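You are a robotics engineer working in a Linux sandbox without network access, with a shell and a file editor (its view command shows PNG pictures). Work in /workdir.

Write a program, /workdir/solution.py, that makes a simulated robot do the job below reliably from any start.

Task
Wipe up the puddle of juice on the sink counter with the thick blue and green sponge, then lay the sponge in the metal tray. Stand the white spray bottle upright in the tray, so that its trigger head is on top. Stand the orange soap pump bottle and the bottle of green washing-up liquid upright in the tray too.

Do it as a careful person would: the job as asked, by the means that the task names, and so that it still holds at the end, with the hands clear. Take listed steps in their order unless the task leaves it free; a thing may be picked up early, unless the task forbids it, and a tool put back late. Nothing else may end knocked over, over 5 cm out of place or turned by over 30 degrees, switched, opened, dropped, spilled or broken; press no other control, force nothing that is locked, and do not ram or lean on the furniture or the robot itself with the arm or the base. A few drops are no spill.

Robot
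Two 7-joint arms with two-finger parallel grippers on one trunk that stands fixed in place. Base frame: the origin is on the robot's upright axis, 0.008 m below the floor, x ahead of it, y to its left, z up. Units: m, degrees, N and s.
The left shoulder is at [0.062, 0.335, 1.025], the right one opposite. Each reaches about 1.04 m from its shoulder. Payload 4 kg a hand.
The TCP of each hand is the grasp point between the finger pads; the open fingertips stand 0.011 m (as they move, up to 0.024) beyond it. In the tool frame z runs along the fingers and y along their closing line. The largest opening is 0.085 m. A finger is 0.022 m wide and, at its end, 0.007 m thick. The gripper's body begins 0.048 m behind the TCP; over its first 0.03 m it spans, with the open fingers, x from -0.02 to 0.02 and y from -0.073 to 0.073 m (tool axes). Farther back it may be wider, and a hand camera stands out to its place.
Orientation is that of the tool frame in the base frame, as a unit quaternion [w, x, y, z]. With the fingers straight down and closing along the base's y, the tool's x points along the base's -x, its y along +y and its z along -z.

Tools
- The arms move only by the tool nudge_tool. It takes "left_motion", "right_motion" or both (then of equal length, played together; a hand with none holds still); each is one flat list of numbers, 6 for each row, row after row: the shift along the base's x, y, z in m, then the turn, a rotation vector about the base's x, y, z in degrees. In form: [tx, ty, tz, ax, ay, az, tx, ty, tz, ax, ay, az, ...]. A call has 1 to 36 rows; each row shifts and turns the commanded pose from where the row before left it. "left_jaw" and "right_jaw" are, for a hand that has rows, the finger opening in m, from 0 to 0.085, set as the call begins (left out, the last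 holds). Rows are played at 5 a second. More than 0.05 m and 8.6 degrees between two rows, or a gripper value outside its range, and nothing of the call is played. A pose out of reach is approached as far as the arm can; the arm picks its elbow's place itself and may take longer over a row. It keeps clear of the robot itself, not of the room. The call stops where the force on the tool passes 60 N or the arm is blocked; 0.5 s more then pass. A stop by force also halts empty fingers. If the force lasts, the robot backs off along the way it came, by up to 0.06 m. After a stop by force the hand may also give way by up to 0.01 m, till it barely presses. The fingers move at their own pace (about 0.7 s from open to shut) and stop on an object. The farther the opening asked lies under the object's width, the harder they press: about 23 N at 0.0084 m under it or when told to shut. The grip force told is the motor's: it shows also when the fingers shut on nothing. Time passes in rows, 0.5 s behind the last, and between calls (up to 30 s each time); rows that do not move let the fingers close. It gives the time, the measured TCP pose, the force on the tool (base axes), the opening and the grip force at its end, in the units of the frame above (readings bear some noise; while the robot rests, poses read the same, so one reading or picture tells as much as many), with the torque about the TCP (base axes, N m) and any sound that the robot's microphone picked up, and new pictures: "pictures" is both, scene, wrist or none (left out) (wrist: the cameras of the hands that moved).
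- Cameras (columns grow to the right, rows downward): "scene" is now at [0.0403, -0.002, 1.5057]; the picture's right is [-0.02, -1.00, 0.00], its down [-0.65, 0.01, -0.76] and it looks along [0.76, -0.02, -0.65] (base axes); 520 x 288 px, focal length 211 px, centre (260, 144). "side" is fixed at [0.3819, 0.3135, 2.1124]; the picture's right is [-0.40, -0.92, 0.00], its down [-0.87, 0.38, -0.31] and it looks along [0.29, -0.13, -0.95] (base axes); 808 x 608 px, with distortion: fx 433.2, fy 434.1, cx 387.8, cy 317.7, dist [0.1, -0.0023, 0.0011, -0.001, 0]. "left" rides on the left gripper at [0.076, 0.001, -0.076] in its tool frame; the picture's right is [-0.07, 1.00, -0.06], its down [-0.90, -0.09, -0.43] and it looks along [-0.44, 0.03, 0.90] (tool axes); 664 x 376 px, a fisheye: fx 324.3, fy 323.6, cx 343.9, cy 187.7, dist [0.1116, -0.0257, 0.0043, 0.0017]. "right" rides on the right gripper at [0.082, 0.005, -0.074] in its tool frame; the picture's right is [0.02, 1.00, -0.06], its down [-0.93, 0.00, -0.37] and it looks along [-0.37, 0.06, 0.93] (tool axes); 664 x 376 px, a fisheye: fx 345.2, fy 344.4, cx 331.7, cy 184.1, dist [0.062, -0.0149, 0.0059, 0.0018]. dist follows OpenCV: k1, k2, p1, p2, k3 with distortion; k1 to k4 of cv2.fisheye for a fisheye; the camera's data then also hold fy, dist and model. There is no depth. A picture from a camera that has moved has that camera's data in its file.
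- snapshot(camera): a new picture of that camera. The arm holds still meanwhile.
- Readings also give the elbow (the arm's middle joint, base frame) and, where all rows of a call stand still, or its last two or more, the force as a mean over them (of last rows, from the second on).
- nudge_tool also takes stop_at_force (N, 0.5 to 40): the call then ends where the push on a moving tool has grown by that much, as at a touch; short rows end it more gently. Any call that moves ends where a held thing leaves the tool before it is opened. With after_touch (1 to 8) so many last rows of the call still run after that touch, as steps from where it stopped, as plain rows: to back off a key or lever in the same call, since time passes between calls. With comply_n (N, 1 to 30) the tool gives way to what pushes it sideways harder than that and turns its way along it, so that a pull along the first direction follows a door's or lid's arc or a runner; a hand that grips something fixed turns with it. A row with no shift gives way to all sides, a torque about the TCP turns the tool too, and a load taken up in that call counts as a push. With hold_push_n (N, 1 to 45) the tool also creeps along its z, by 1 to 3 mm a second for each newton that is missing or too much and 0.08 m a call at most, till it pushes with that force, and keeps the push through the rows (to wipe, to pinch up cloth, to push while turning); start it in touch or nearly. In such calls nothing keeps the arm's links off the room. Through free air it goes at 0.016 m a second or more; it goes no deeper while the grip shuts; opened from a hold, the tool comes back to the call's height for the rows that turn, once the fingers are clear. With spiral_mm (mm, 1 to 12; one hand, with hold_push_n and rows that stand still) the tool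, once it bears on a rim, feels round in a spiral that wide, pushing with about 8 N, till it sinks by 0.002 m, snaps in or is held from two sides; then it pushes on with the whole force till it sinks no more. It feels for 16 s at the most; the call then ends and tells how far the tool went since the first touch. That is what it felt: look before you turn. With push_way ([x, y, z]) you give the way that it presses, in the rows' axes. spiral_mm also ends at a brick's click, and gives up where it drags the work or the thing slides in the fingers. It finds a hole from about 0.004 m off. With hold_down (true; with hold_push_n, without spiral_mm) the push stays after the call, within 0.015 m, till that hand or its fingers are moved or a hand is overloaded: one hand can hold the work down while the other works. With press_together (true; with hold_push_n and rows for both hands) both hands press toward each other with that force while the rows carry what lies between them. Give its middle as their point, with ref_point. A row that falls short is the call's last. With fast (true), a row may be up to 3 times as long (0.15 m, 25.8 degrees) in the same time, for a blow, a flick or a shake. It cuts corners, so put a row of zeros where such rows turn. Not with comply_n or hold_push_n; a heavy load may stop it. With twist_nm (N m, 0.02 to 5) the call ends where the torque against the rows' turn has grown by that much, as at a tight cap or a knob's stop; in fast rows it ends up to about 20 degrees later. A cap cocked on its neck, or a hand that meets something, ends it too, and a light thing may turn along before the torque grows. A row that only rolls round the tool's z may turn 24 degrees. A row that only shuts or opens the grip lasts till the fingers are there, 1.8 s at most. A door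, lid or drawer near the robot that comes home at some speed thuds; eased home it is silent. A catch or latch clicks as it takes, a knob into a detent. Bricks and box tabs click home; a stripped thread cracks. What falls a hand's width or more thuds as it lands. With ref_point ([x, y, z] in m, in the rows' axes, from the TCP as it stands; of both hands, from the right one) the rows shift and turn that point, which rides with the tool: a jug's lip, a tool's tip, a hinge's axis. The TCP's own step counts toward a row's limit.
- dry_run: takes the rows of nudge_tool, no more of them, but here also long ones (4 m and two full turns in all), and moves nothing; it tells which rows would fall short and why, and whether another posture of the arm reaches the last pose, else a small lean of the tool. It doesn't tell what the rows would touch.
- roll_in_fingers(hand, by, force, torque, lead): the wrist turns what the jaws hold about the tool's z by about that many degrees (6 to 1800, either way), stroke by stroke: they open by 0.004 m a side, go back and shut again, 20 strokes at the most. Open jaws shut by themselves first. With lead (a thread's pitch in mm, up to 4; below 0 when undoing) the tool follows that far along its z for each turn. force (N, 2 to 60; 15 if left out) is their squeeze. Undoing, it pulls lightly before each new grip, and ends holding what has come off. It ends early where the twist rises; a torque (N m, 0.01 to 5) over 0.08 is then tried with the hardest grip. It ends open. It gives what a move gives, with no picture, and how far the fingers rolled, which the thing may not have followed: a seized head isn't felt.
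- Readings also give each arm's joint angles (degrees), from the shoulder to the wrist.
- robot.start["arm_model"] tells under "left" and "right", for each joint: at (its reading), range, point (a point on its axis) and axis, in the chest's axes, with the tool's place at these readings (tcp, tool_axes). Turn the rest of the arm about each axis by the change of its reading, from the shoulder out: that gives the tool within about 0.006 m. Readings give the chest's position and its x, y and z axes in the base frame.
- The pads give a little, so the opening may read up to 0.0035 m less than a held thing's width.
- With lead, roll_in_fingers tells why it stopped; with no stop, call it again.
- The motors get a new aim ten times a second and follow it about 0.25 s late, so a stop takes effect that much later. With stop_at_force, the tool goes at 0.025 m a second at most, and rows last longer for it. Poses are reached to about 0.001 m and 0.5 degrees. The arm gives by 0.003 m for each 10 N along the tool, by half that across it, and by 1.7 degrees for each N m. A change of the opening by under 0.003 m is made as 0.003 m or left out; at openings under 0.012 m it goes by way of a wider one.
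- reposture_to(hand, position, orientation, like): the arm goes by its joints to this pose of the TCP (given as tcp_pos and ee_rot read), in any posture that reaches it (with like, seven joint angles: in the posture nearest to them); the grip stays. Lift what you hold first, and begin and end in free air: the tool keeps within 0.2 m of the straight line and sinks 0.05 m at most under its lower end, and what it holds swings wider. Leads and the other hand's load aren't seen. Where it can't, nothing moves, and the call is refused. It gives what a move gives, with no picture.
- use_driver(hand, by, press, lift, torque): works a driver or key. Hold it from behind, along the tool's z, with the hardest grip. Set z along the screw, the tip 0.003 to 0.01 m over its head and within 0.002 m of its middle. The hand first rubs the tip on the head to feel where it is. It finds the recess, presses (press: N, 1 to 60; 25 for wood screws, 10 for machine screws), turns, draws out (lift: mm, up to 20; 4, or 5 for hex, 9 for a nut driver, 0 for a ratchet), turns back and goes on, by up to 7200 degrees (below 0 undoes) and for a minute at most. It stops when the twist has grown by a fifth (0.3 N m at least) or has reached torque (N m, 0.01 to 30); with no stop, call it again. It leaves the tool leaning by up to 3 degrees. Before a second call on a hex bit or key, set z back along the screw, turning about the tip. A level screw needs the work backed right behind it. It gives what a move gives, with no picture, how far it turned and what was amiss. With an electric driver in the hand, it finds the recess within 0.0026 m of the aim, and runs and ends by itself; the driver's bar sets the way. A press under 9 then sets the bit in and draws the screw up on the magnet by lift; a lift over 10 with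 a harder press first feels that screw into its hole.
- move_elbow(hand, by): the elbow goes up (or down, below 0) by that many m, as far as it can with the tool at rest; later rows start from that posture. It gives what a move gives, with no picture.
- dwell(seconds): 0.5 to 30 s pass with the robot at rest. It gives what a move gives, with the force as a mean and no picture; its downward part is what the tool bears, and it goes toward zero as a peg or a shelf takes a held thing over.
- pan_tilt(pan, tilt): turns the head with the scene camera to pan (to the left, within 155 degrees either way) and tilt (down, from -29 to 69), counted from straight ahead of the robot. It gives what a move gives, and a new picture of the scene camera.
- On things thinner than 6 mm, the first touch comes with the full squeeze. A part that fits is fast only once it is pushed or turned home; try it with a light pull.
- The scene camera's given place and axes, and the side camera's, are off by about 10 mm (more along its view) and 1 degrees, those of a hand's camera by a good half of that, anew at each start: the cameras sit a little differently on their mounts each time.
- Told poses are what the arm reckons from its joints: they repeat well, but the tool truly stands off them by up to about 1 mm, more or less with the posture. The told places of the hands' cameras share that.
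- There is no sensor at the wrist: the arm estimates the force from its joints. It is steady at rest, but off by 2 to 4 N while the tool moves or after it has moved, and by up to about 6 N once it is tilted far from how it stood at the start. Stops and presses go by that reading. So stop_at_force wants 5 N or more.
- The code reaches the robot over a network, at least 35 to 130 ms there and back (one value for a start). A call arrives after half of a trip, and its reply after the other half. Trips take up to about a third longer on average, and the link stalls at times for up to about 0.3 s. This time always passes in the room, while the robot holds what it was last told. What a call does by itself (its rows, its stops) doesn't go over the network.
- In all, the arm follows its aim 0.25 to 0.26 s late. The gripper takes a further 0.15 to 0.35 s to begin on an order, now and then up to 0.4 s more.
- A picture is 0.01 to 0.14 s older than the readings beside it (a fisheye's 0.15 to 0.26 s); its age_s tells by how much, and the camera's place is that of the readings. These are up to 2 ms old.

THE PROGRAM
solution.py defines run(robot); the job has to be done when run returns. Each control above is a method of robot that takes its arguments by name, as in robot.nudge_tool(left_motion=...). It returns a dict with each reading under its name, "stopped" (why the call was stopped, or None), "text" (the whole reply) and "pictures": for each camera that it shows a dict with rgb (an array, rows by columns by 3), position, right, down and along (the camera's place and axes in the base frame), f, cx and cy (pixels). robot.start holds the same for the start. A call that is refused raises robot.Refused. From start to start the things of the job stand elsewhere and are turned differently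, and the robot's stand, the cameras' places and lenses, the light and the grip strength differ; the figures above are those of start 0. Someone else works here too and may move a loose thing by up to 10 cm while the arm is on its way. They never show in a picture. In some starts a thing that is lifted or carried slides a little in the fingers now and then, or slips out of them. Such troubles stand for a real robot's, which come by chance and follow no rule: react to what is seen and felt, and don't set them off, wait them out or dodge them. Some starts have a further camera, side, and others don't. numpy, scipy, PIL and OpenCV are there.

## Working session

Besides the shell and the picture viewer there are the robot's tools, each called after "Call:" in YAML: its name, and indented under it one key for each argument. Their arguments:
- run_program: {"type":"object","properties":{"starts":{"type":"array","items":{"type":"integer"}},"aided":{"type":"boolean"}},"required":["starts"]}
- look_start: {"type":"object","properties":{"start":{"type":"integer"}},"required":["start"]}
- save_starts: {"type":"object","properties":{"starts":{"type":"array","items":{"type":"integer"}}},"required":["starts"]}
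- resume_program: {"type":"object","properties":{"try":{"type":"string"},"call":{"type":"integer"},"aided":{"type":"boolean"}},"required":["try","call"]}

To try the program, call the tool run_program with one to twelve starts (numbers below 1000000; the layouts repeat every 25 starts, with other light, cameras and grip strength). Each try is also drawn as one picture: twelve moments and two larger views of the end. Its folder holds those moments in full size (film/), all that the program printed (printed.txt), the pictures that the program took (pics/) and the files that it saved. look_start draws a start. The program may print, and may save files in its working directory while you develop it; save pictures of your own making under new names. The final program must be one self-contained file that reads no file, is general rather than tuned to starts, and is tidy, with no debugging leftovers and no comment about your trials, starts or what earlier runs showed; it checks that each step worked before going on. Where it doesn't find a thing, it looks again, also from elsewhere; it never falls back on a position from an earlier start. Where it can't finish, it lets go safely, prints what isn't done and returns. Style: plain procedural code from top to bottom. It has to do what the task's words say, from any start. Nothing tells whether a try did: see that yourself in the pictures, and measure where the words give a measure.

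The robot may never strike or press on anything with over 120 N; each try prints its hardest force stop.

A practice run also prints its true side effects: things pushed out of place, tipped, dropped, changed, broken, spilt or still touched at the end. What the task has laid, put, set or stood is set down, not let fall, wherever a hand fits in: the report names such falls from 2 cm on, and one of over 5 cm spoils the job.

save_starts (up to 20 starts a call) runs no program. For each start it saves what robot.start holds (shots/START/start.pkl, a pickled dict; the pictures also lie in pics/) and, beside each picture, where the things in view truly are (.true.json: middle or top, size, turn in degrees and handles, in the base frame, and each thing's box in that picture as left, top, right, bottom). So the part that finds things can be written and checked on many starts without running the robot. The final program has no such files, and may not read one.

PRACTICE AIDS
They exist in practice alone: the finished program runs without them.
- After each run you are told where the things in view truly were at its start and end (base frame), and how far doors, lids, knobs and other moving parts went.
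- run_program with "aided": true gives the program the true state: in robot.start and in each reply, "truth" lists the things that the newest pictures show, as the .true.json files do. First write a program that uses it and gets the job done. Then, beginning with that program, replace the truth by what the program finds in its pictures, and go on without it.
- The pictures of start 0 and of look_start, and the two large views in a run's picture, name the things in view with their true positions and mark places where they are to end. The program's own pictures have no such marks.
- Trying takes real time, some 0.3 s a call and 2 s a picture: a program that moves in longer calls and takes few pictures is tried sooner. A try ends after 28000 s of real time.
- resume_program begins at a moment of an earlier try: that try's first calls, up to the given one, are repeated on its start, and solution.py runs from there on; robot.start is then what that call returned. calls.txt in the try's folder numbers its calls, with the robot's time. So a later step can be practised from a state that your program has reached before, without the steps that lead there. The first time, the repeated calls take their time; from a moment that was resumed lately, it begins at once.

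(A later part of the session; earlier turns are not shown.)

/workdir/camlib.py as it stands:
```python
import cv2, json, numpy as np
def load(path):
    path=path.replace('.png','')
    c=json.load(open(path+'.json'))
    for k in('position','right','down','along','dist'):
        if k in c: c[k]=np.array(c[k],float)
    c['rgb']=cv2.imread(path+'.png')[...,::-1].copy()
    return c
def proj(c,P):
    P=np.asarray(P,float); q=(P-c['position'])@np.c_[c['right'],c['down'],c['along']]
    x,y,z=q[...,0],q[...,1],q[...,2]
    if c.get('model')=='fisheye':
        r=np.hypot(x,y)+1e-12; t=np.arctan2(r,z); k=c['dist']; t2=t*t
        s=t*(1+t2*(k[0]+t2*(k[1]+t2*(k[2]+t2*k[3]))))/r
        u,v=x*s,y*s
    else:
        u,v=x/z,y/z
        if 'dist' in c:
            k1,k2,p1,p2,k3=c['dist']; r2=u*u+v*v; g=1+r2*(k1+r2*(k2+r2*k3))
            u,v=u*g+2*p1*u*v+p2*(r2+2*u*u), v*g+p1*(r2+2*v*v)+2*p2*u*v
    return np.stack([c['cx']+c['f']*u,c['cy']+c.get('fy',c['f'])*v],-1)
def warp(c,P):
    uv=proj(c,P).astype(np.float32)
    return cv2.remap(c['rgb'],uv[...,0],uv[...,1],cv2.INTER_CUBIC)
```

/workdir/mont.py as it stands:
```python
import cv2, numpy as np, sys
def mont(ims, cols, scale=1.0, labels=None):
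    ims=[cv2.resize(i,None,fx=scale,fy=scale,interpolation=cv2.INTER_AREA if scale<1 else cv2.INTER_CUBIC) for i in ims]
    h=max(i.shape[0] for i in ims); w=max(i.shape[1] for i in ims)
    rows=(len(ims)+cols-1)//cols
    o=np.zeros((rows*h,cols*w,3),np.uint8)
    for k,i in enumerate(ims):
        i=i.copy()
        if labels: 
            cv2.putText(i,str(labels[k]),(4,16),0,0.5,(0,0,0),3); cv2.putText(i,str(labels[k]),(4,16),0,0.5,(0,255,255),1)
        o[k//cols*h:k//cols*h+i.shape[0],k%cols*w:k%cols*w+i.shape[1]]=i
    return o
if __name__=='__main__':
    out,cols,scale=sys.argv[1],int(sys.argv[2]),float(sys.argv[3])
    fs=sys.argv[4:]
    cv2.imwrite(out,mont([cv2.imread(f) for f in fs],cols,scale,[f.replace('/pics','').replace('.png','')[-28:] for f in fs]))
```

Call:
run_program:
  starts: [10,11,13,14,15,16,18,19]
  aided: true

```text
start 10: the program ran to its end; ended at 22 s after 6 calls; force stops 0; side effects: sponge was laid on the spill, not wiped over it; picture: runs/006_start10/film.png
truly, at the start (base frame, m): sponge middle [0.791, 0.451, 0.933]; baking tray middle [0.654, -0.088, 0.93], turned 74.0 degrees; spray bottle middle [0.517, -0.479, 1.051], turned -56.0 degrees; hand soap bottle middle [1.004, 0.084, 0.985], turned 76.0 degrees; washing-up liquid bottle middle [0.845, 0.303, 1.018], turned 20.0 degrees; spray bottle trigger middle [0.496, -0.449, 1.142], turned to -0.0 degrees (shut 0.0, open 20.0)
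truly, at the end (base frame, m): sponge middle [0.791, 0.451, 0.933]; baking tray middle [0.654, -0.088, 0.93], turned 74.0 degrees; spray bottle middle [0.517, -0.479, 1.051], turned -56.0 degrees; hand soap bottle middle [1.004, 0.084, 0.985], turned 76.0 degrees; washing-up liquid bottle middle [0.845, 0.303, 1.018], turned 20.0 degrees; spray bottle trigger middle [0.496, -0.449, 1.142], turned to -0.0 degrees (shut 0.0, open 20.0)
truly, parts that move: spray bottle trigger turns from 0 (shut) to 20 (open) degrees: -0 at the start, -0 to -0 on the way, -0 at the end

start 11: the program ran to its end; ended at 23 s after 6 calls; force stops 0; side effects: sponge was laid on the spill, not wiped over it; picture: runs/006_start11/film.png
truly, at the start (base frame, m): sponge middle [0.763, -0.019, 0.932]; baking tray middle [0.514, -0.372, 0.929], turned -47.0 degrees; spray bottle middle [0.246, -0.663, 1.05], turned 154.0 degrees; hand soap bottle middle [0.641, -0.816, 0.984], turned -95.0 degrees; washing-up liquid bottle middle [0.845, -0.512, 1.017], turned -153.0 degrees; spray bottle trigger middle [0.279, -0.679, 1.141], turned to -0.0 degrees (shut 0.0, open 20.0)
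truly, at the end (base frame, m): sponge middle [0.763, -0.019, 0.932]; baking tray middle [0.514, -0.372, 0.929], turned -47.0 degrees; spray bottle middle [0.246, -0.663, 1.05], turned 154.0 degrees; hand soap bottle middle [0.641, -0.816, 0.984], turned -95.0 degrees; washing-up liquid bottle middle [0.845, -0.512, 1.017], turned -153.0 degrees; spray bottle trigger middle [0.279, -0.679, 1.141], turned to -0.0 degrees (shut 0.0, open 20.0)
truly, parts that move: spray bottle trigger turns from 0 (shut) to 20 (open) degrees: -0 at the start, -0 to -0 on the way, -0 at the end

start 13: the program ran to its end; ended at 22 s after 6 calls; force stops 0; side effects: sponge was laid on the spill, not wiped over it; picture: runs/006_start13/film.png
truly, at the start (base frame, m): sponge middle [0.751, 0.532, 0.944]; baking tray middle [0.648, -0.133, 0.941], turned -175.0 degrees; spray bottle middle [0.67, -0.457, 1.063], turned -35.0 degrees; hand soap bottle middle [0.958, 0.265, 0.997], turned 144.0 degrees; washing-up liquid bottle middle [0.754, 0.389, 1.029], turned -27.0 degrees; spray bottle trigger middle [0.64, -0.436, 1.153], turned to -0.0 degrees (shut 0.0, open 20.0)
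truly, at the end (base frame, m): sponge middle [0.751, 0.532, 0.944]; baking tray middle [0.648, -0.133, 0.941], turned -175.0 degrees; spray bottle middle [0.67, -0.457, 1.063], turned -35.0 degrees; hand soap bottle middle [0.958, 0.265, 0.997], turned 144.0 degrees; washing-up liquid bottle middle [0.754, 0.389, 1.029], turned -27.0 degrees; spray bottle trigger middle [0.64, -0.436, 1.153], turned to -0.0 degrees (shut 0.0, open 20.0); washing-up liquid cap middle [0.754, 0.389, 1.122], turned -27.0 degrees
truly, parts that move: spray bottle trigger turns from 0 (shut) to 20 (open) degrees: -0 at the start, -0 to -0 on the way, -0 at the end

start 14: the program ran to its end; ended at 19 s after 6 calls; force stops 0; side effects: sponge was laid on the spill, not wiped over it; picture: runs/006_start14/film.png
truly, at the start (base frame, m): sponge middle [0.589, 0.591, 0.929]; baking tray middle [0.724, -0.007, 0.926], turned 83.0 degrees; spray bottle middle [0.469, -0.593, 1.048], turned 101.0 degrees; hand soap bottle middle [0.921, -0.18, 0.982], turned -106.0 degrees; washing-up liquid bottle middle [0.835, 0.465, 1.014], turned 35.0 degrees
truly, at the end (base frame, m): sponge middle [0.589, 0.591, 0.929]; baking tray middle [0.724, -0.007, 0.926], turned 83.0 degrees; spray bottle middle [0.469, -0.593, 1.048], turned 101.0 degrees; hand soap bottle middle [0.921, -0.18, 0.982], turned -106.0 degrees; washing-up liquid bottle middle [0.835, 0.465, 1.014], turned 35.0 degrees
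truly, parts that move: spray bottle trigger turns from 0 (shut) to 20 (open) degrees: -0 at the start, -0 to -0 on the way, -0 at the end

start 15: the program ran to its end; ended at 22 s after 6 calls; force stops 0; side effects: sponge was laid on the spill, not wiped over it; picture: runs/006_start15/film.png
truly, at the start (base frame, m): sponge middle [0.733, 0.344, 0.932]; baking tray middle [0.724, -0.095, 0.928], turned 99.0 degrees; spray bottle middle [0.62, -0.502, 1.051], turned 162.0 degrees; hand soap bottle middle [0.936, 0.129, 0.985], turned -3.0 degrees; washing-up liquid bottle middle [0.833, 0.24, 1.017], turned -1.0 degrees
truly, at the end (base frame, m): sponge middle [0.733, 0.344, 0.932]; baking tray middle [0.724, -0.095, 0.928], turned 99.0 degrees; spray bottle middle [0.62, -0.502, 1.051], turned 162.0 degrees; hand soap bottle middle [0.936, 0.129, 0.985], turned -3.0 degrees; washing-up liquid bottle middle [0.833, 0.24, 1.017], turned -1.0 degrees; spray bottle trigger middle [0.655, -0.513, 1.141], turned to -0.0 degrees (shut 0.0, open 20.0)
truly, parts that move: spray bottle trigger turns from 0 (shut) to 20 (open) degrees: -0 at the start, -0 to -0 on the way, -0 at the end

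start 16: the program ran to its end; ended at 22 s after 6 calls; force stops 0; side effects: sponge was laid on the spill, not wiped over it; picture: runs/006_start16/film.png
truly, at the start (base frame, m): sponge middle [0.672, 0.561, 0.934]; baking tray middle [0.717, 0.083, 0.93], turned -49.0 degrees; spray bottle middle [0.833, -0.344, 1.052], turned -46.0 degrees; hand soap bottle middle [1.0, 0.045, 0.986], turned 3.0 degrees; washing-up liquid bottle middle [0.934, 0.381, 1.019], turned 154.0 degrees; spray bottle trigger middle [0.808, -0.317, 1.142], turned to -0.0 degrees (shut 0.0, open 20.0)
truly, at the end (base frame, m): sponge middle [0.672, 0.561, 0.934]; baking tray middle [0.717, 0.083, 0.93], turned -49.0 degrees; spray bottle middle [0.833, -0.344, 1.052], turned -46.0 degrees; hand soap bottle middle [1.0, 0.045, 0.986], turned 3.0 degrees; washing-up liquid bottle middle [0.934, 0.381, 1.019], turned 154.0 degrees
truly, parts that move: spray bottle trigger turns from 0 (shut) to 20 (open) degrees: -0 at the start, -0 to -0 on the way, -0 at the end

start 18: the program ran to its end; ended at 24 s after 6 calls; force stops 0; side effects: sponge was laid on the spill, not wiped over it; picture: runs/006_start18/film.png
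truly, at the start (base frame, m): sponge middle [0.349, 0.735, 0.937]; baking tray middle [0.534, 0.382, 0.933], turned 133.0 degrees; spray bottle middle [0.815, 0.014, 1.055], turned 21.0 degrees; hand soap bottle middle [0.522, 0.67, 0.989], turned 13.0 degrees; washing-up liquid bottle middle [0.642, 0.788, 1.022], turned -9.0 degrees; hand soap pump middle [0.52, 0.665, 1.085], slid to -0.0 (shut 0.0, open 0.012)
truly, at the end (base frame, m): sponge middle [0.349, 0.735, 0.937]; baking tray middle [0.534, 0.382, 0.933], turned 133.0 degrees; spray bottle middle [0.815, 0.014, 1.055], turned 21.0 degrees; hand soap bottle middle [0.522, 0.67, 0.989], turned 13.0 degrees; washing-up liquid bottle middle [0.642, 0.788, 1.022], turned -9.0 degrees; spray bottle trigger middle [0.781, 0.001, 1.146], turned to -0.0 degrees (shut 0.0, open 20.0); hand soap pump middle [0.52, 0.665, 1.085], slid to -0.0 (shut 0.0, open 0.012)
truly, parts that move: hand soap pump slides from 0 (shut) to 12 (open) mm: -0 at the start, -0 to -0 on the way, -0 at the end; spray bottle trigger turns from 0 (shut) to 20 (open) degrees: -0 at the start, -0 to -0 on the way, -0 at the end

start 19: the program ran to its end; ended at 18 s after 6 calls; force stops 0; side effects: sponge was laid on the spill, not wiped over it; picture: runs/006_start19/film.png
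truly, at the start (base frame, m): sponge middle [0.825, 0.433, 0.94]; baking tray middle [0.622, 0.131, 0.937], turned -10.0 degrees; spray bottle middle [0.47, -0.535, 1.059], turned -94.0 degrees; hand soap bottle middle [0.926, 0.213, 0.993], turned 4.0 degrees; washing-up liquid bottle middle [0.958, 0.322, 1.025], turned -18.0 degrees; spray bottle trigger middle [0.475, -0.498, 1.149], turned to -0.0 degrees (shut 0.0, open 20.0)
truly, at the end (base frame, m): sponge middle [0.825, 0.433, 0.94]; baking tray middle [0.622, 0.131, 0.937], turned -10.0 degrees; spray bottle middle [0.47, -0.535, 1.059], turned -94.0 degrees; hand soap bottle middle [0.926, 0.213, 0.993], turned 4.0 degrees; washing-up liquid bottle middle [0.958, 0.322, 1.025], turned -18.0 degrees; spray bottle trigger middle [0.475, -0.498, 1.149], turned to -0.0 degrees (shut 0.0, open 20.0)
truly, parts that move: spray bottle trigger turns from 0 (shut) to 20 (open) degrees: -0 at the start, -0 to -0 on the way, -0 at the end
```

```bash
cd /workdir && python3 - <<'E'
import pickle,cv2,glob
from mont import mont
ims=[];lab=[]
for s in (1,5,13,16,18):
    o=pickle.load(open(glob.glob(f'runs/00[56]_start{s}/survey.pkl')[0],'rb'))
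    for r in o[2:]:
        for h in('left','right'): ims.append(r['pictures'][h]['rgb'][...,::-1]); lab.append(f'{s}{h}')
cv2.imwrite('v/a.png',mont(ims,4,0.7,lab))
E
```

```text
(no output)
```

View /workdir/v/a.png

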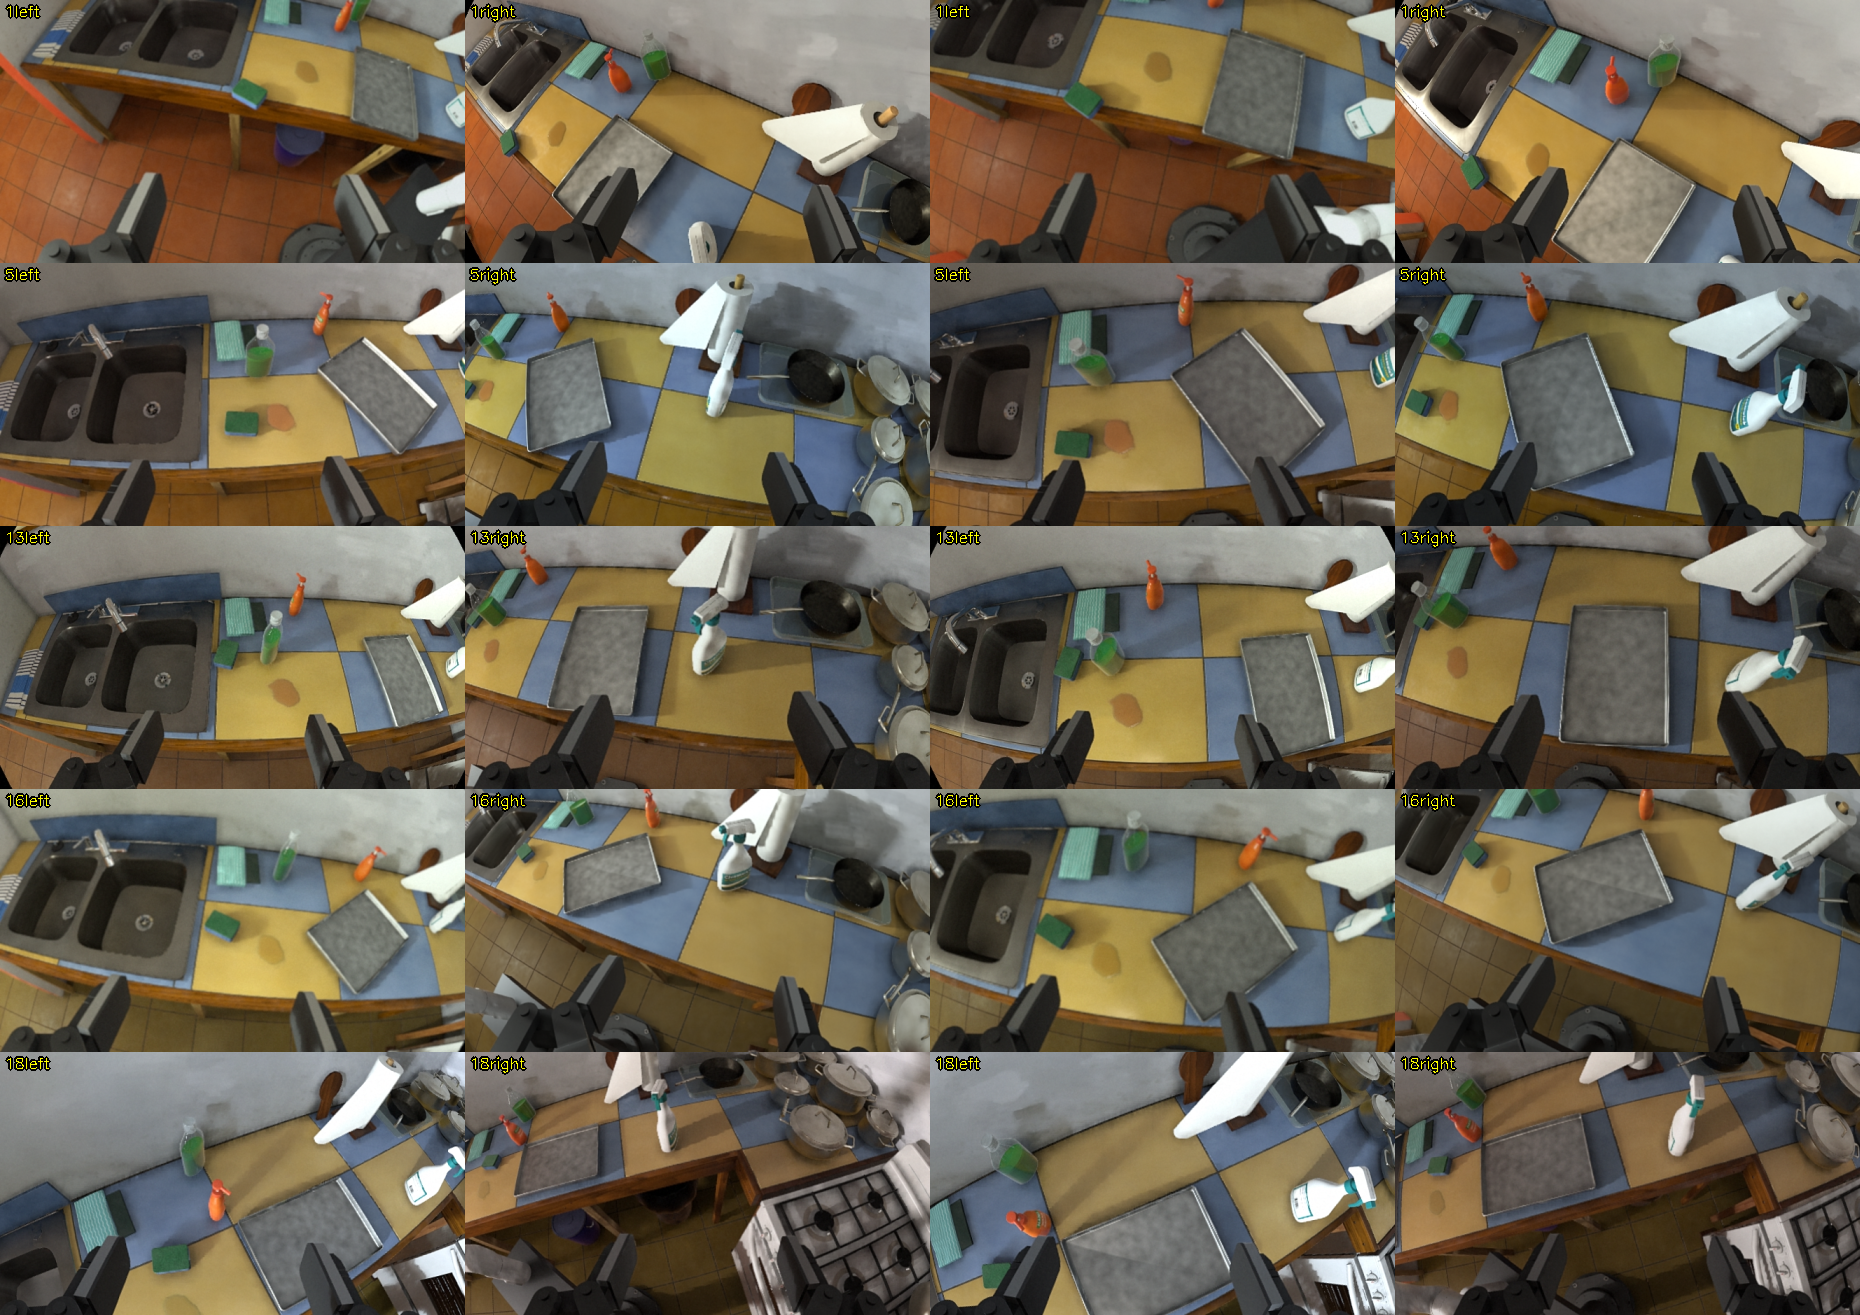

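```bash
cd /workdir && mkdir -p src && cat > src/10_geometry.py <<'E'
"""Wipes up the puddle with the sponge and puts the sponge and three bottles into the tray.

The things are found by fitting simple solid models to the colours in the pictures. Every
move is planned against those models, and every step is checked by sight or touch.
Poses are 4 x 4 matrices in the base frame; lengths are in metres, angles in degrees.
"""
from types import SimpleNamespace

import cv2
import numpy as np
from scipy import ndimage
from scipy.spatial.transform import Rotation

HANDS = ("left", "right")
SIDE = {"left": 1, "right": -1}
OTHER = {"left": "right", "right": "left"}
SPONGE, TRAY = "sponge", "tray"
SPRAY, SOAP, LIQUID = "spray bottle", "soap bottle", "washing-up liquid"
BOTTLES = (SPRAY, SOAP, LIQUID)
UP = np.array([0.0, 0.0, 1.0])
OPEN = 0.085


# ---------------------------------------------------------------- geometry

def pose(position=(0, 0, 0), axes=np.eye(3)):
    """One pose or a stack of poses from positions and rotation matrices."""
    position, axes = np.asarray(position, float), np.asarray(axes, float)
    result = np.zeros(np.broadcast_shapes(position.shape[:-1], axes.shape[:-2]) + (4, 4))
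    result[..., :3, :3], result[..., :3, 3], result[..., 3, 3] = axes, position, 1
    return result


def turn(vector):
    return Rotation.from_rotvec(vector, degrees=True).as_matrix()


def turn_about_z(angle):
    return turn(np.multiply.outer(angle, UP))


def turn_between(first, second):
    """The rotation vector that turns the first pose into the second."""
    return Rotation.from_matrix(second[:3, :3] @ first[:3, :3].T).as_rotvec(degrees=True)


def transform(poses, points):
    return np.asarray(points) @ np.swapaxes(poses[..., :3, :3], -1, -2) + poses[..., None, :3, 3]


def shifted(poses, shift):
    return pose(poses[..., :3, 3] + shift, poses[..., :3, :3])


def blend(first, second, shares):
    """Poses on the straight way from one pose to another."""
    shares = np.asarray(shares, float)[:, None]
    return pose(first[:3, 3] + shares * (second[:3, 3] - first[:3, 3]),
                turn(shares * turn_between(first, second)) @ first[:3, :3])


def heading_of(vector):
    return np.degrees(np.arctan2(vector[..., 1], vector[..., 0]))


def direction(heading):
    return turn_about_z(heading)[..., 0]


def wrap(angle):
    return (angle + 180) % 360 - 180


def length(vectors):
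    return np.linalg.norm(vectors, axis=-1)


def tilt_of(thing_pose):
    return np.degrees(np.arccos(np.clip(thing_pose[2, 2], -1, 1)))


def tool_axes(heading, pitch):
    """Fingers along a heading and pitched down, closing level, with the camera on top."""
    level = np.array([[0, 0, 1], [0, -1, 0], [1, 0, 0]], float)
    return turn_about_z(heading) @ turn(np.multiply.outer(pitch, [0, 1, 0])) @ level


def grid(*axes):
    return np.stack(np.meshgrid(*axes, indexing="ij"), -1).reshape(-1, len(axes)).astype(float)


def climb(score, start, steps, rounds):
    """Pattern search for a maximum; the steps are halved in each round."""
    best = np.array(start, float)
    top = score(best)
    for halvings in range(rounds):
        for _ in range(12):
            before = best
            for move in np.diag(steps) / 2 ** halvings:
                for trial in (best + move, best - move):
                    value = score(trial)
                    if value > top:
                        best, top = trial, value
                        break
            if best is before:
                break
            value = score(2 * best - before)
            if value > top:
                best, top = 2 * best - before, value
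    return best, top

E
cat > dev.py <<'E'
import glob,pickle,json,sys,time
from mont import mont
def load(upto='99'):
    src=''.join(open(f).read() for f in sorted(glob.glob('/workdir/src/[0-9]*.py')) if f.split('/')[-1][:2]<=upto)
    open('/workdir/_all.py','w').write(src)
    import importlib; return importlib.import_module('_all')
def surveys():
    d={}
    for f in glob.glob('/workdir/runs/00[56]_start*/survey.pkl'):
        d[int(f.split('start')[1].split('/')[0])]=f
    for s in sorted(d): yield s,pickle.load(open(d[s],'rb'))
def truth0(s):
    d={}
    for f in glob.glob(f'/workdir/shots/{s}/pics/*.true.json'):
        for o in json.load(open(f))['things']: d[o['name']]=o
    return d
E
cat > t1.py <<'E'
from dev import *; M=load(); from _all import *
import camlib
np.set_printoptions(precision=3,suppress=True,linewidth=200)
def tcp(r,h):
    q=r[h+'_ee_rot']; return pose(r[h+'_tcp_pos'],Rotation.from_quat([*q[1:],q[0]]).as_matrix())
A=[]
def fingers(w):
    s=-0.094+w/0.114; tip=0.011+0.057*(np.sqrt(1-s*s)-0.759); o=[]
    for g in(1,-1):
        o.append(grid([-.011,.011],[g*w/2,g*(w/2+0.0075)],[tip-0.0375,tip]))
    return o
ims=[]
for s,o in surveys():
    for h in HANDS:
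        c=o[2]['pictures'][h]; T=tcp(o[2],h); Ti=np.linalg.inv(T)
        A.append(np.r_[transform(Ti,[c['position']])[0],Ti[:3,:3]@c['along'],Ti[:3,:3]@c['right'],c['f'],c['rgb'].shape[:2],o[1]['pictures']['scene']['f']])
        if s in(0,1,5,13,16,18):
            im=cv2.resize(c['rgb'][...,::-1],None,fx=2,fy=2,interpolation=cv2.INTER_CUBIC); im=(255*(im/255.)**0.7).astype(np.uint8)
            for b in fingers(o[2][h+'_width']):
                uv=(camlib.proj(c,transform(T,b)))*2
                for i in range(8):
                    for j in (1,2,4): cv2.line(im,tuple(map(int,uv[i])),tuple(map(int,uv[i^j])),(0,255,0),1)
            ims.append(im[420:,100:1250])
A=np.array(A); print(A.min(0)); print(A.max(0)); print(A.std(0))
cv2.imwrite('v/a.png',mont(ims,2,0.8))
E
python3 t1.py
```

```text
[  0.074  -0.006  -0.08   -0.498  -0.066   0.867  -0.07    0.994  -0.08  309.3   376.    664.    173.6  ]
[  0.085   0.006  -0.073  -0.353   0.062   0.934   0.079   1.      0.098 346.    376.    664.    238.8  ]
[ 0.003  0.004  0.002  0.042  0.037  0.019  0.047  0.002  0.044 10.933  0.     0.    21.467]
```

View /workdir/v/a.png

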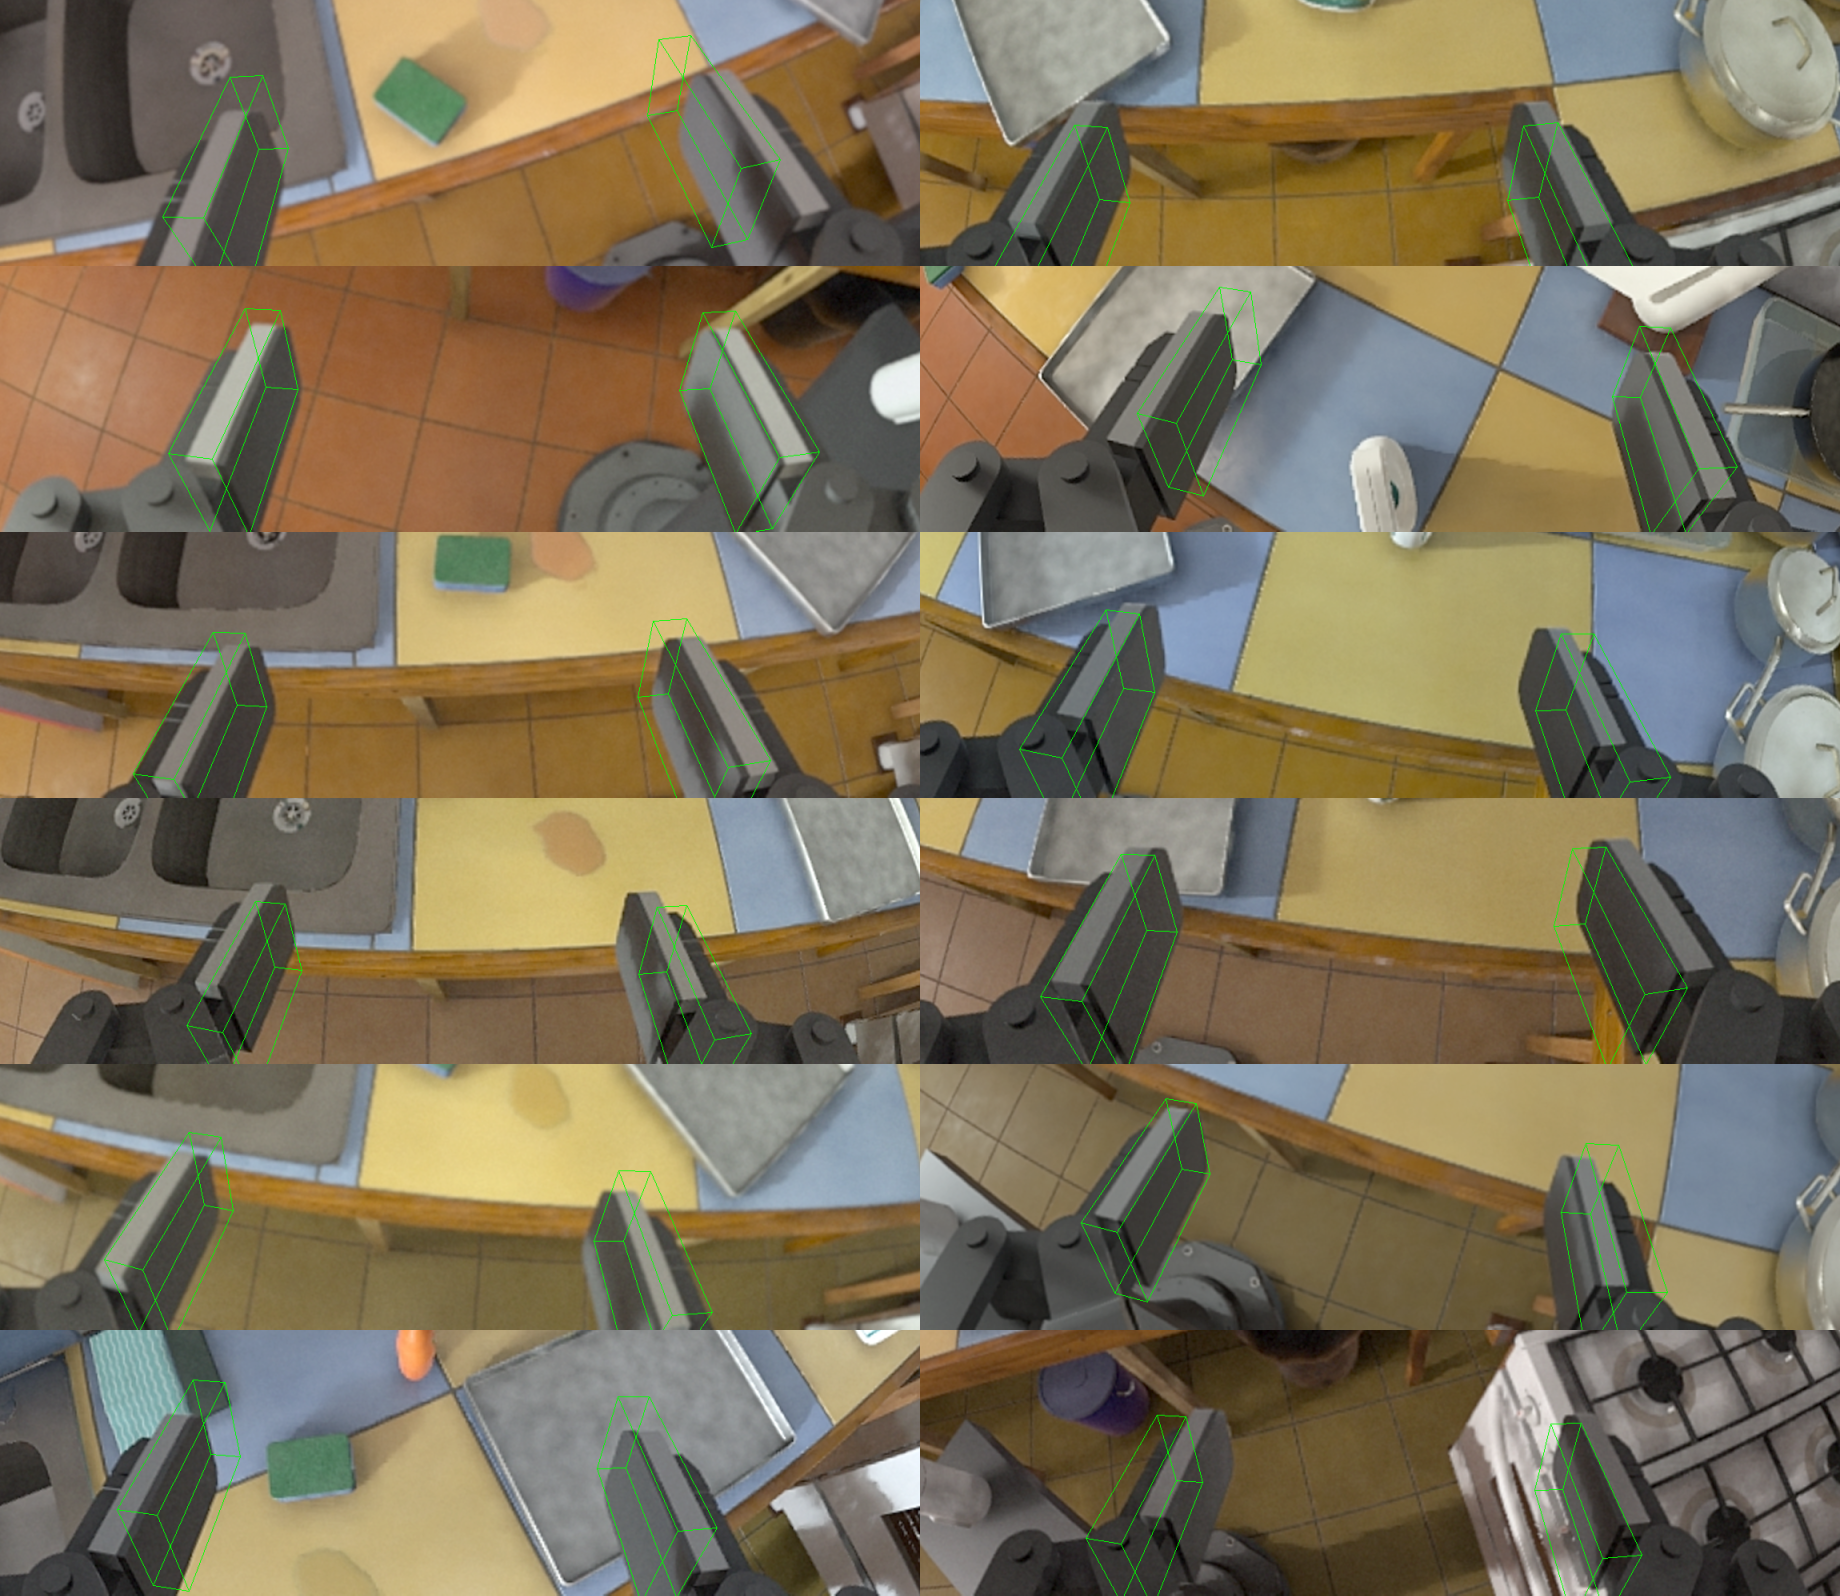

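```bash
cd /workdir && sed -i 's/^from scipy import ndimage/from scipy import ndimage, optimize/' src/10_geometry.py && cat > src/20_robot.py <<'E'

# ---------------------------------------------------------------- the robot's body

def tool_pose(reading, hand):
    w, x, y, z = reading[hand + "_ee_rot"]
    return pose(reading[hand + "_tcp_pos"], Rotation.from_quat([x, y, z, w]).as_matrix())


def arm_from_model(start, hand):
    model, chest = start["arm_model"][hand], np.array(start["chest position"])
    arm = SimpleNamespace(at=np.array(model["at"]), limits=np.array(model["range"]),
                          points=chest + model["point"], axes=np.array(model["axis"]),
                          tool=pose(chest + model["tcp"], np.transpose(model["tool_axes"])))
    tool, points, axes = forward(arm, np.zeros(7))
    arm.shoulder = np.array([*points[0, :2], points[1, 2]])
    arm.upper, arm.fore, arm.hand = np.diff([*points[1::2, 2], tool[2, 3]])
    arm.signs = np.sign(axes.sum(1))
    return arm


def forward(arm, joints):
    """The tool pose, and a point and the axis of each joint."""
    chain, points, axes = np.eye(4), [], []
    for point, axis, spin in zip(arm.points, arm.axes, turn(arm.axes * (joints - arm.at)[:, None])):
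        points.append(chain[:3, :3] @ point + chain[:3, 3])
        axes.append(chain[:3, :3] @ axis)
        chain = chain @ pose(point - spin @ point, spin)
    return chain @ arm.tool, np.array(points), np.array(axes)


def fingertip(opening):
    """How far the fingertips stand beyond the TCP; the fingers swing on links."""
    return 0.057 * np.sqrt(1 - (opening / 0.114 - 0.094) ** 2) - 0.0323


def hand_boxes(opening):
    """The hand as boxes (lowest and highest corner) in the tool frame; the pads come first."""
    half, tip = opening / 2, fingertip(opening)
    finger = [[(-0.011, half, tip - 0.0375), (0.011, half + 0.0075, tip)],
              [(-0.008, half, tip - 0.04), (0.008, half + 0.014, tip - 0.01)],
              [(-0.0195, half, tip - 0.055), (0.0195, half + 0.014, tip - 0.038)],
              [(-0.014, half + 0.01, -0.08), (0.014, half + 0.032, tip - 0.044)]]
    boxes = [np.sort(np.array(box) * (1, side, 1), 0) for box in finger for side in (1, -1)]
    boxes += [[(-0.02, -0.05, -0.08), (0.02, 0.05, -0.048)],
              [(-0.02, -0.07, -0.11), (0.02, 0.07, -0.056)],
              [(-0.038, -0.043, -0.15), (0.038, 0.043, -0.072)],
              [(0.03, -0.025, -0.115), (0.105, 0.025, -0.062)],
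              [(0.03, -0.05, -0.175), (0.085, 0.05, -0.135)],
              [(-0.044, -0.044, -0.35), (0.044, 0.044, -0.14)]]
    return np.array(boxes)

E
cat > src/30_camera.py <<'E'

# ---------------------------------------------------------------- cameras

def project(view, points):
    """Pixel positions of base-frame points."""
    x, y, z = np.moveaxis((points - view.pose[:3, 3]) @ view.pose[:3, :3], -1, 0)
    radius = np.hypot(x, y) + 1e-9
    scale = np.interp(np.arctan2(radius, z), view.angles, view.radii) / radius
    return np.stack([x * scale, y * scale], -1) * view.focal + view.centre


def rays(view, pixels):
    """Unit directions of pixels in the camera's own frame."""
    flat = (pixels - view.centre) / view.focal
    radius = length(flat)[..., None] + 1e-9
    angle = np.interp(radius, view.radii, view.angles)
    return np.concatenate([flat / radius * np.sin(angle), np.cos(angle)], -1)


def sample(image, pixels):
    """Image values at pixel positions, zero outside the picture."""
    pixels = np.asarray(pixels, np.float32)
    values = cv2.remap(image, pixels.reshape(-1, pixels.shape[-2], 2), None, cv2.INTER_LINEAR)
    return values.reshape(pixels.shape[:-1] + image.shape[2:])


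def fill_hull(image, pixels, value):
    cv2.fillConvexPoly(image, cv2.convexHull(np.int32(np.round(pixels * 16))), value, cv2.LINE_8, 4)


def make_view(world, camera, picture, reading):
    """A picture together with its lens, its place and the robot's state."""
    angles = np.linspace(0, 1.5, 300)
    if picture.get("model") == "fisheye":
        radii = angles * np.polyval([*picture["dist"][::-1], 1], angles ** 2)
    else:
        radii = np.tan(angles)
    told = pose(picture["position"], np.c_[picture["right"], picture["down"], picture["along"]])
    return SimpleNamespace(camera=camera, rgb=np.asarray(picture["rgb"], np.uint8), reading=reading,
                           told=told, pose=told @ world.mounts[camera], angles=angles, radii=radii,
                           focal=np.array([picture["f"], picture.get("fy", picture["f"])]),
                           centre=np.array([picture["cx"], picture["cy"]]) - 0.5)


def robot_mask(world, view):
    """True where the robot's own arms hide the room."""
    mask = np.zeros(view.rgb.shape[:2], np.uint8)
    ball = grid(*[(-1, 0, 1)] * 3)
    ball = 0.058 * ball / np.maximum(length(ball), 1)[:, None]
    for hand in HANDS:
        boxes = hand_boxes(view.reading[hand + "_width"])[:8 if hand == view.camera else None]
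        solids = [transform(tool_pose(view.reading, hand), grid(*box.T)) for box in boxes]
        joints = forward(world.arms[hand], np.array(view.reading[hand + "_joint angles"]))[1]
        for first, second in zip(joints[[0, 1, 3]], joints[[1, 3, 5]]):
            stops = np.linspace(first, second, 6)
            solids += [np.r_[ball + a, ball + b] for a, b in zip(stops, stops[1:])]
        for solid in solids:
            solid = solid[(solid - view.pose[:3, 3]) @ view.pose[:3, 2] > 0.01]
            if len(solid):
                fill_hull(mask, project(view, solid), 1)
    return cv2.dilate(mask, np.ones((7, 7), np.uint8)) > 0


def locate_camera_by_fingers(views):
    """The shift of a hand camera, in its own axes, that lays the pads' edges onto the pictures."""
    first = views[0]
    (_, inner, back), (top, outer, tip) = hand_boxes(first.reading[first.camera + "_width"])[0]
    edges = [[(top, outer, back), (top, outer, tip)], [(top, outer, tip), (top, inner, tip)],
             [(top, inner, back), (top, inner, tip)], [(top, inner, tip), (-top, inner, tip)],
             [(-top, inner, tip), (-top, inner, back)]]
    points = np.array([np.linspace(a, b, 14)[1:-1] * (1, side, 1) for a, b in edges for side in (1, -1)])
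    points = transform(tool_pose(first.reading, first.camera), points)
    images = [np.log(cv2.GaussianBlur(np.float32(view.rgb), (0, 0), 1) + 20) for view in views]

    def contrast(shifts):
        pixels = project(first, points - (np.atleast_2d(shifts) @ first.pose[:3, :3].T)[:, None, None])
        across = np.gradient(pixels, axis=-2)[..., ::-1] * (1, -1)
        across *= 1.5 / length(across)[..., None]
        pixels, across = pixels.reshape(len(pixels), -1, 2), across.reshape(len(pixels), -1, 2)
        steps = [length(sample(image, pixels + across) - sample(image, pixels - across)) for image in images]
        inside = pixels[..., 1] < first.rgb.shape[0] - 3
        return (np.sqrt(np.mean(steps, 0)) * inside).sum(1) / (inside.sum(1) + 10)

    shifts = grid(*[np.arange(-0.012, 0.0121, 0.001)] * 2, np.arange(-0.018, 0.0181, 0.002))
    start = shifts[np.argmax(contrast(shifts))]
    return climb(lambda shift: contrast(shift)[0], start, [0.0005, 0.0005, 0.001], 3)[0]


def matching_rays(views):
    """For each two pictures, the rays of the features that they share."""
    sift, matcher, features, pairs = cv2.SIFT_create(1200, 3, 0.012), cv2.BFMatcher(), [], []
    for view in views:
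        spots, codes = sift.detectAndCompute(cv2.cvtColor(view.rgb, cv2.COLOR_RGB2GRAY), np.uint8(~view.hidden))
        if len(spots) > 10:
            features.append((view, rays(view, np.array([spot.pt for spot in spots]) - 0.25), codes))
    for index, (first, first_rays, first_codes) in enumerate(features):
        for second, second_rays, second_codes in features[:index]:
            good = [a for a, b in matcher.knnMatch(first_codes, second_codes, k=2) if a.distance < 0.75 * b.distance]
            pairs.append((first, first_rays[[m.queryIdx for m in good]],
                          second, second_rays[[m.trainIdx for m in good]]))
    return pairs


def calibrate(world, views):
    """Finds how each camera sits on its mount, from the fingers and from shared features."""
    shifts = {hand: locate_camera_by_fingers([view for view in views if view.camera == hand]) for hand in HANDS}
    pivots = {view.camera: (np.linalg.inv(view.told) @ tool_pose(view.reading, view.camera))[:3, 3]
              for view in views if view.camera in HANDS}
    for view in views:
        view.hidden = ndimage.binary_dilation(robot_mask(world, view), iterations=15)
    pairs = matching_rays(views)

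    def mounts(values):
        result = {hand: pose(pivots[hand], turn(0.5 * spin)) @ pose(shifts[hand] - pivots[hand])
                  for hand, spin in zip(HANDS, (values[:3], values[3:6]))}
        return dict(result, scene=pose(0.008 * values[6:9], turn(0.8 * values[9:])))

    def misses(values):
        trial, result = mounts(values), []
        for first, first_rays, second, second_rays in pairs:
            a, b = first.told @ trial[first.camera], second.told @ trial[second.camera]
            planes = np.cross(b[:3, 3] - a[:3, 3], first_rays @ a[:3, :3].T)
            result.append((planes * (second_rays @ b[:3, :3].T)).sum(1) / (length(planes) + 0.01))
        return np.concatenate(result)

    values = np.zeros(12)
    for spread in (0.02, 0.01, 0.005, 0.003, 0.003):
        weights = 1 / (1 + (misses(values) / spread) ** 2) / spread
        values = optimize.least_squares(lambda v: np.r_[misses(v) * weights, v], values).x
    world.mounts = mounts(values)
    for view in views:
        view.pose = view.told @ world.mounts[view.camera]
    return shifts, values, misses(values)

E
cat >> dev.py <<'E'
def survey_world(M,o):
    import numpy as np
    w=M.SimpleNamespace(arms={h:M.arm_from_model(o[0],h) for h in M.HANDS},mounts={c:np.eye(4) for c in('left','right','scene')})
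    views=[M.make_view(w,c,p,r) for r in o for c,p in r['pictures'].items() if c!='side' and not (c=='scene' and r is o[0])]
    return w,views
E
cat > t2.py <<'E'
from dev import *; M=load(); from _all import *
np.set_printoptions(precision=1,suppress=True,linewidth=200)
ims=[];tops=[];cal={}
for s,o in surveys():
    w,views=survey_world(M,o); t=time.time()
    sh,v,m=calibrate(w,views); cal[s]=w.mounts
    z0=truth0(s)['baking tray']['foot_top_z'][0]
    print(s,sh['left']*1000,sh['right']*1000,v,len(m),(abs(m)<0.003).sum(),round(time.time()-t,1))
    for vw in views[3:5]:
        h=vw.camera; im=cv2.resize(vw.rgb[...,::-1],None,fx=1.5,fy=1.5,interpolation=cv2.INTER_CUBIC); im=(255*(im/255.)**0.7).astype(np.uint8); cr=[]
        for b in hand_boxes(vw.reading[h+'_width'])[:2][::-1]:
            uv=(project(vw,transform(tool_pose(vw.reading,h),grid(*b.T)))+0.5)*1.5
            for i in range(8):
                for j in (1,2,4): cv2.line(im,tuple(map(int,uv[i])),tuple(map(int,uv[i^j])),(0,255,0),1)
            cr.append(cv2.getRectSubPix(im,(120,140),tuple(map(float,uv.mean(0)-(0,15)))))
        ims.append(np.hstack(cr))
pickle.dump(cal,open('cal.pkl','wb'))
cv2.imwrite('v/a.png',mont(ims,6,1))
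E
python3 t2.py
```

```text
0 [-3.5 -4.6 11. ] [ 1.   4.3 -4.5] [-1.9  0.4 -1.8 -0.1 -0.3 -0.7  0.5  0.7 -0.9  0.2  1.  -0.6] 997 210 1.3
1 [-1.1 -2.9 -1. ] [ 3.8 -3.   7.5] [-1.1  0.1 -0.7 -0.1  0.6 -0.1 -0.5 -0.7  0.9  0.8 -0.7 -0.1] 750 155 1.1
2 [-2.2 -9.2 -1. ] [-1.   2.4  8.2] [-0.3 -0.8  0.1  0.2 -0.1 -0.3  0.5 -0.3 -0.3  0.9  0.4 -0.4] 761 141 1.1
3 [ 0.8 -0.6 -1.5] [-0.2  4.1 -8.5] [-0.1  0.9  0.5 -0.1 -0.4  0.6 -0.4 -0.2  1.3  0.6 -0.9  0.2] 833 189 1.1
4 [ 0.   0.9 -0. ] [-1.5  0.8 -0.3] [-0.4  0.9 -0.1  0.3 -0.2 -0.8 -0.2  0.3 -0.8 -0.3 -0.7  0.7] 740 140 1.1
5 [-2.6 -2.9  1. ] [  0.9  -0.7 -11.5] [-0.6 -1.4 -0.8  0.1  0.3 -0.8  0.6 -0.1  0.4  0.7  0.4 -0.3] 883 184 1.1
6 [ 3.  -0.6 -9.5] [-0.7 -3.6 -4.8] [ 0.5 -1.8 -1.   0.1  0.3 -0.4  0.  -0.5  1.   0.5  0.3 -0.4] 705 166 1.2
7 [-2.1 -0.4 -4.3] [-2.2  1.8  5.5] [-0.9 -0.3 -0.5 -0.2 -0.3 -0.7 -0.1  0.1  0.2 -1.3  0.  -0.1] 888 179 1.1
8 [ 6.  -0.4  4.2] [ 1.   3.3 -2. ] [ 0.6  1.   0.2 -1.3  0.3 -1.6  0.5 -0.2 -0.3  0.9 -0.4 -0.3] 785 176 1.1
9 [  5.8  -1.2 -12. ] [ 0.9 -8.9 -4. ] [-0.2 -0.2  0.7  0.4  0.1 -0.4 -0.8  0.2  0.8 -1.  -0.5  0.2] 650 144 1.1
10 [ -5.5  -4.2 -12.3] [ 2.1 -8.6 -4.8] [-0.4 -1.1 -0.5  0.1  0.4 -0.2  0.3 -1.   0.1 -0.4  0.  -0. ] 697 148 1.1
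11 [-0.4 -5.4 -5.5] [-2.  -2.7  5.5] [-1.  -0.7 -0.4  0.7 -0.3 -0.4  0.1 -0.6  0.7  0.3  0.1 -0.3] 822 133 1.1
13 [ 4.8  2.5 -9.3] [-3.2  3.3  3.2] [ 0.2 -0.3 -1.1 -0.2  0.5 -0.   0.2 -0.   0.  -0.4  0.2  0.4] 777 146 1.1
14 [ 0.9 -5.  -3. ] [ 2.  -5.2  9.5] [-0.2 -0.1  1.1  0.2  0.3 -0.7 -0.5  0.4 -1.1 -0.7 -0.4  0.2] 889 242 1.1
15 [-1.2 -5.5 15. ] [1.1 2.5 8. ] [-1.9 -0.2 -0.5 -0.6 -0.4  0.1  0.1 -0.1  0.6 -0.6  0.5 -0.6] 780 182 1.1
16 [ 3.  -3.4  1.5] [ 2.5 -3.  -6.8] [-0.3  0.4  0.1  0.2  0.2 -1.3 -0.3  0.3 -0.1  0.1  0.8  0.5] 760 151 1.1
18 [ 1.3 -4.6 10.2] [-6.9  0.9 -7. ] [-0.1  0.4 -0.3 -0.1 -0.2 -0.5 -0.   0.6  0.6  0.  -1.5 -0.3] 711 132 1.1
19 [  1.   -6.  -10.8] [ 8.1 -9.2  0.5] [-0.8  0.1 -0.1  1.1  0.5  0.6 -0.7  0.5 -0.5 -0.5 -0.4  1.2] 755 90 1.0
```

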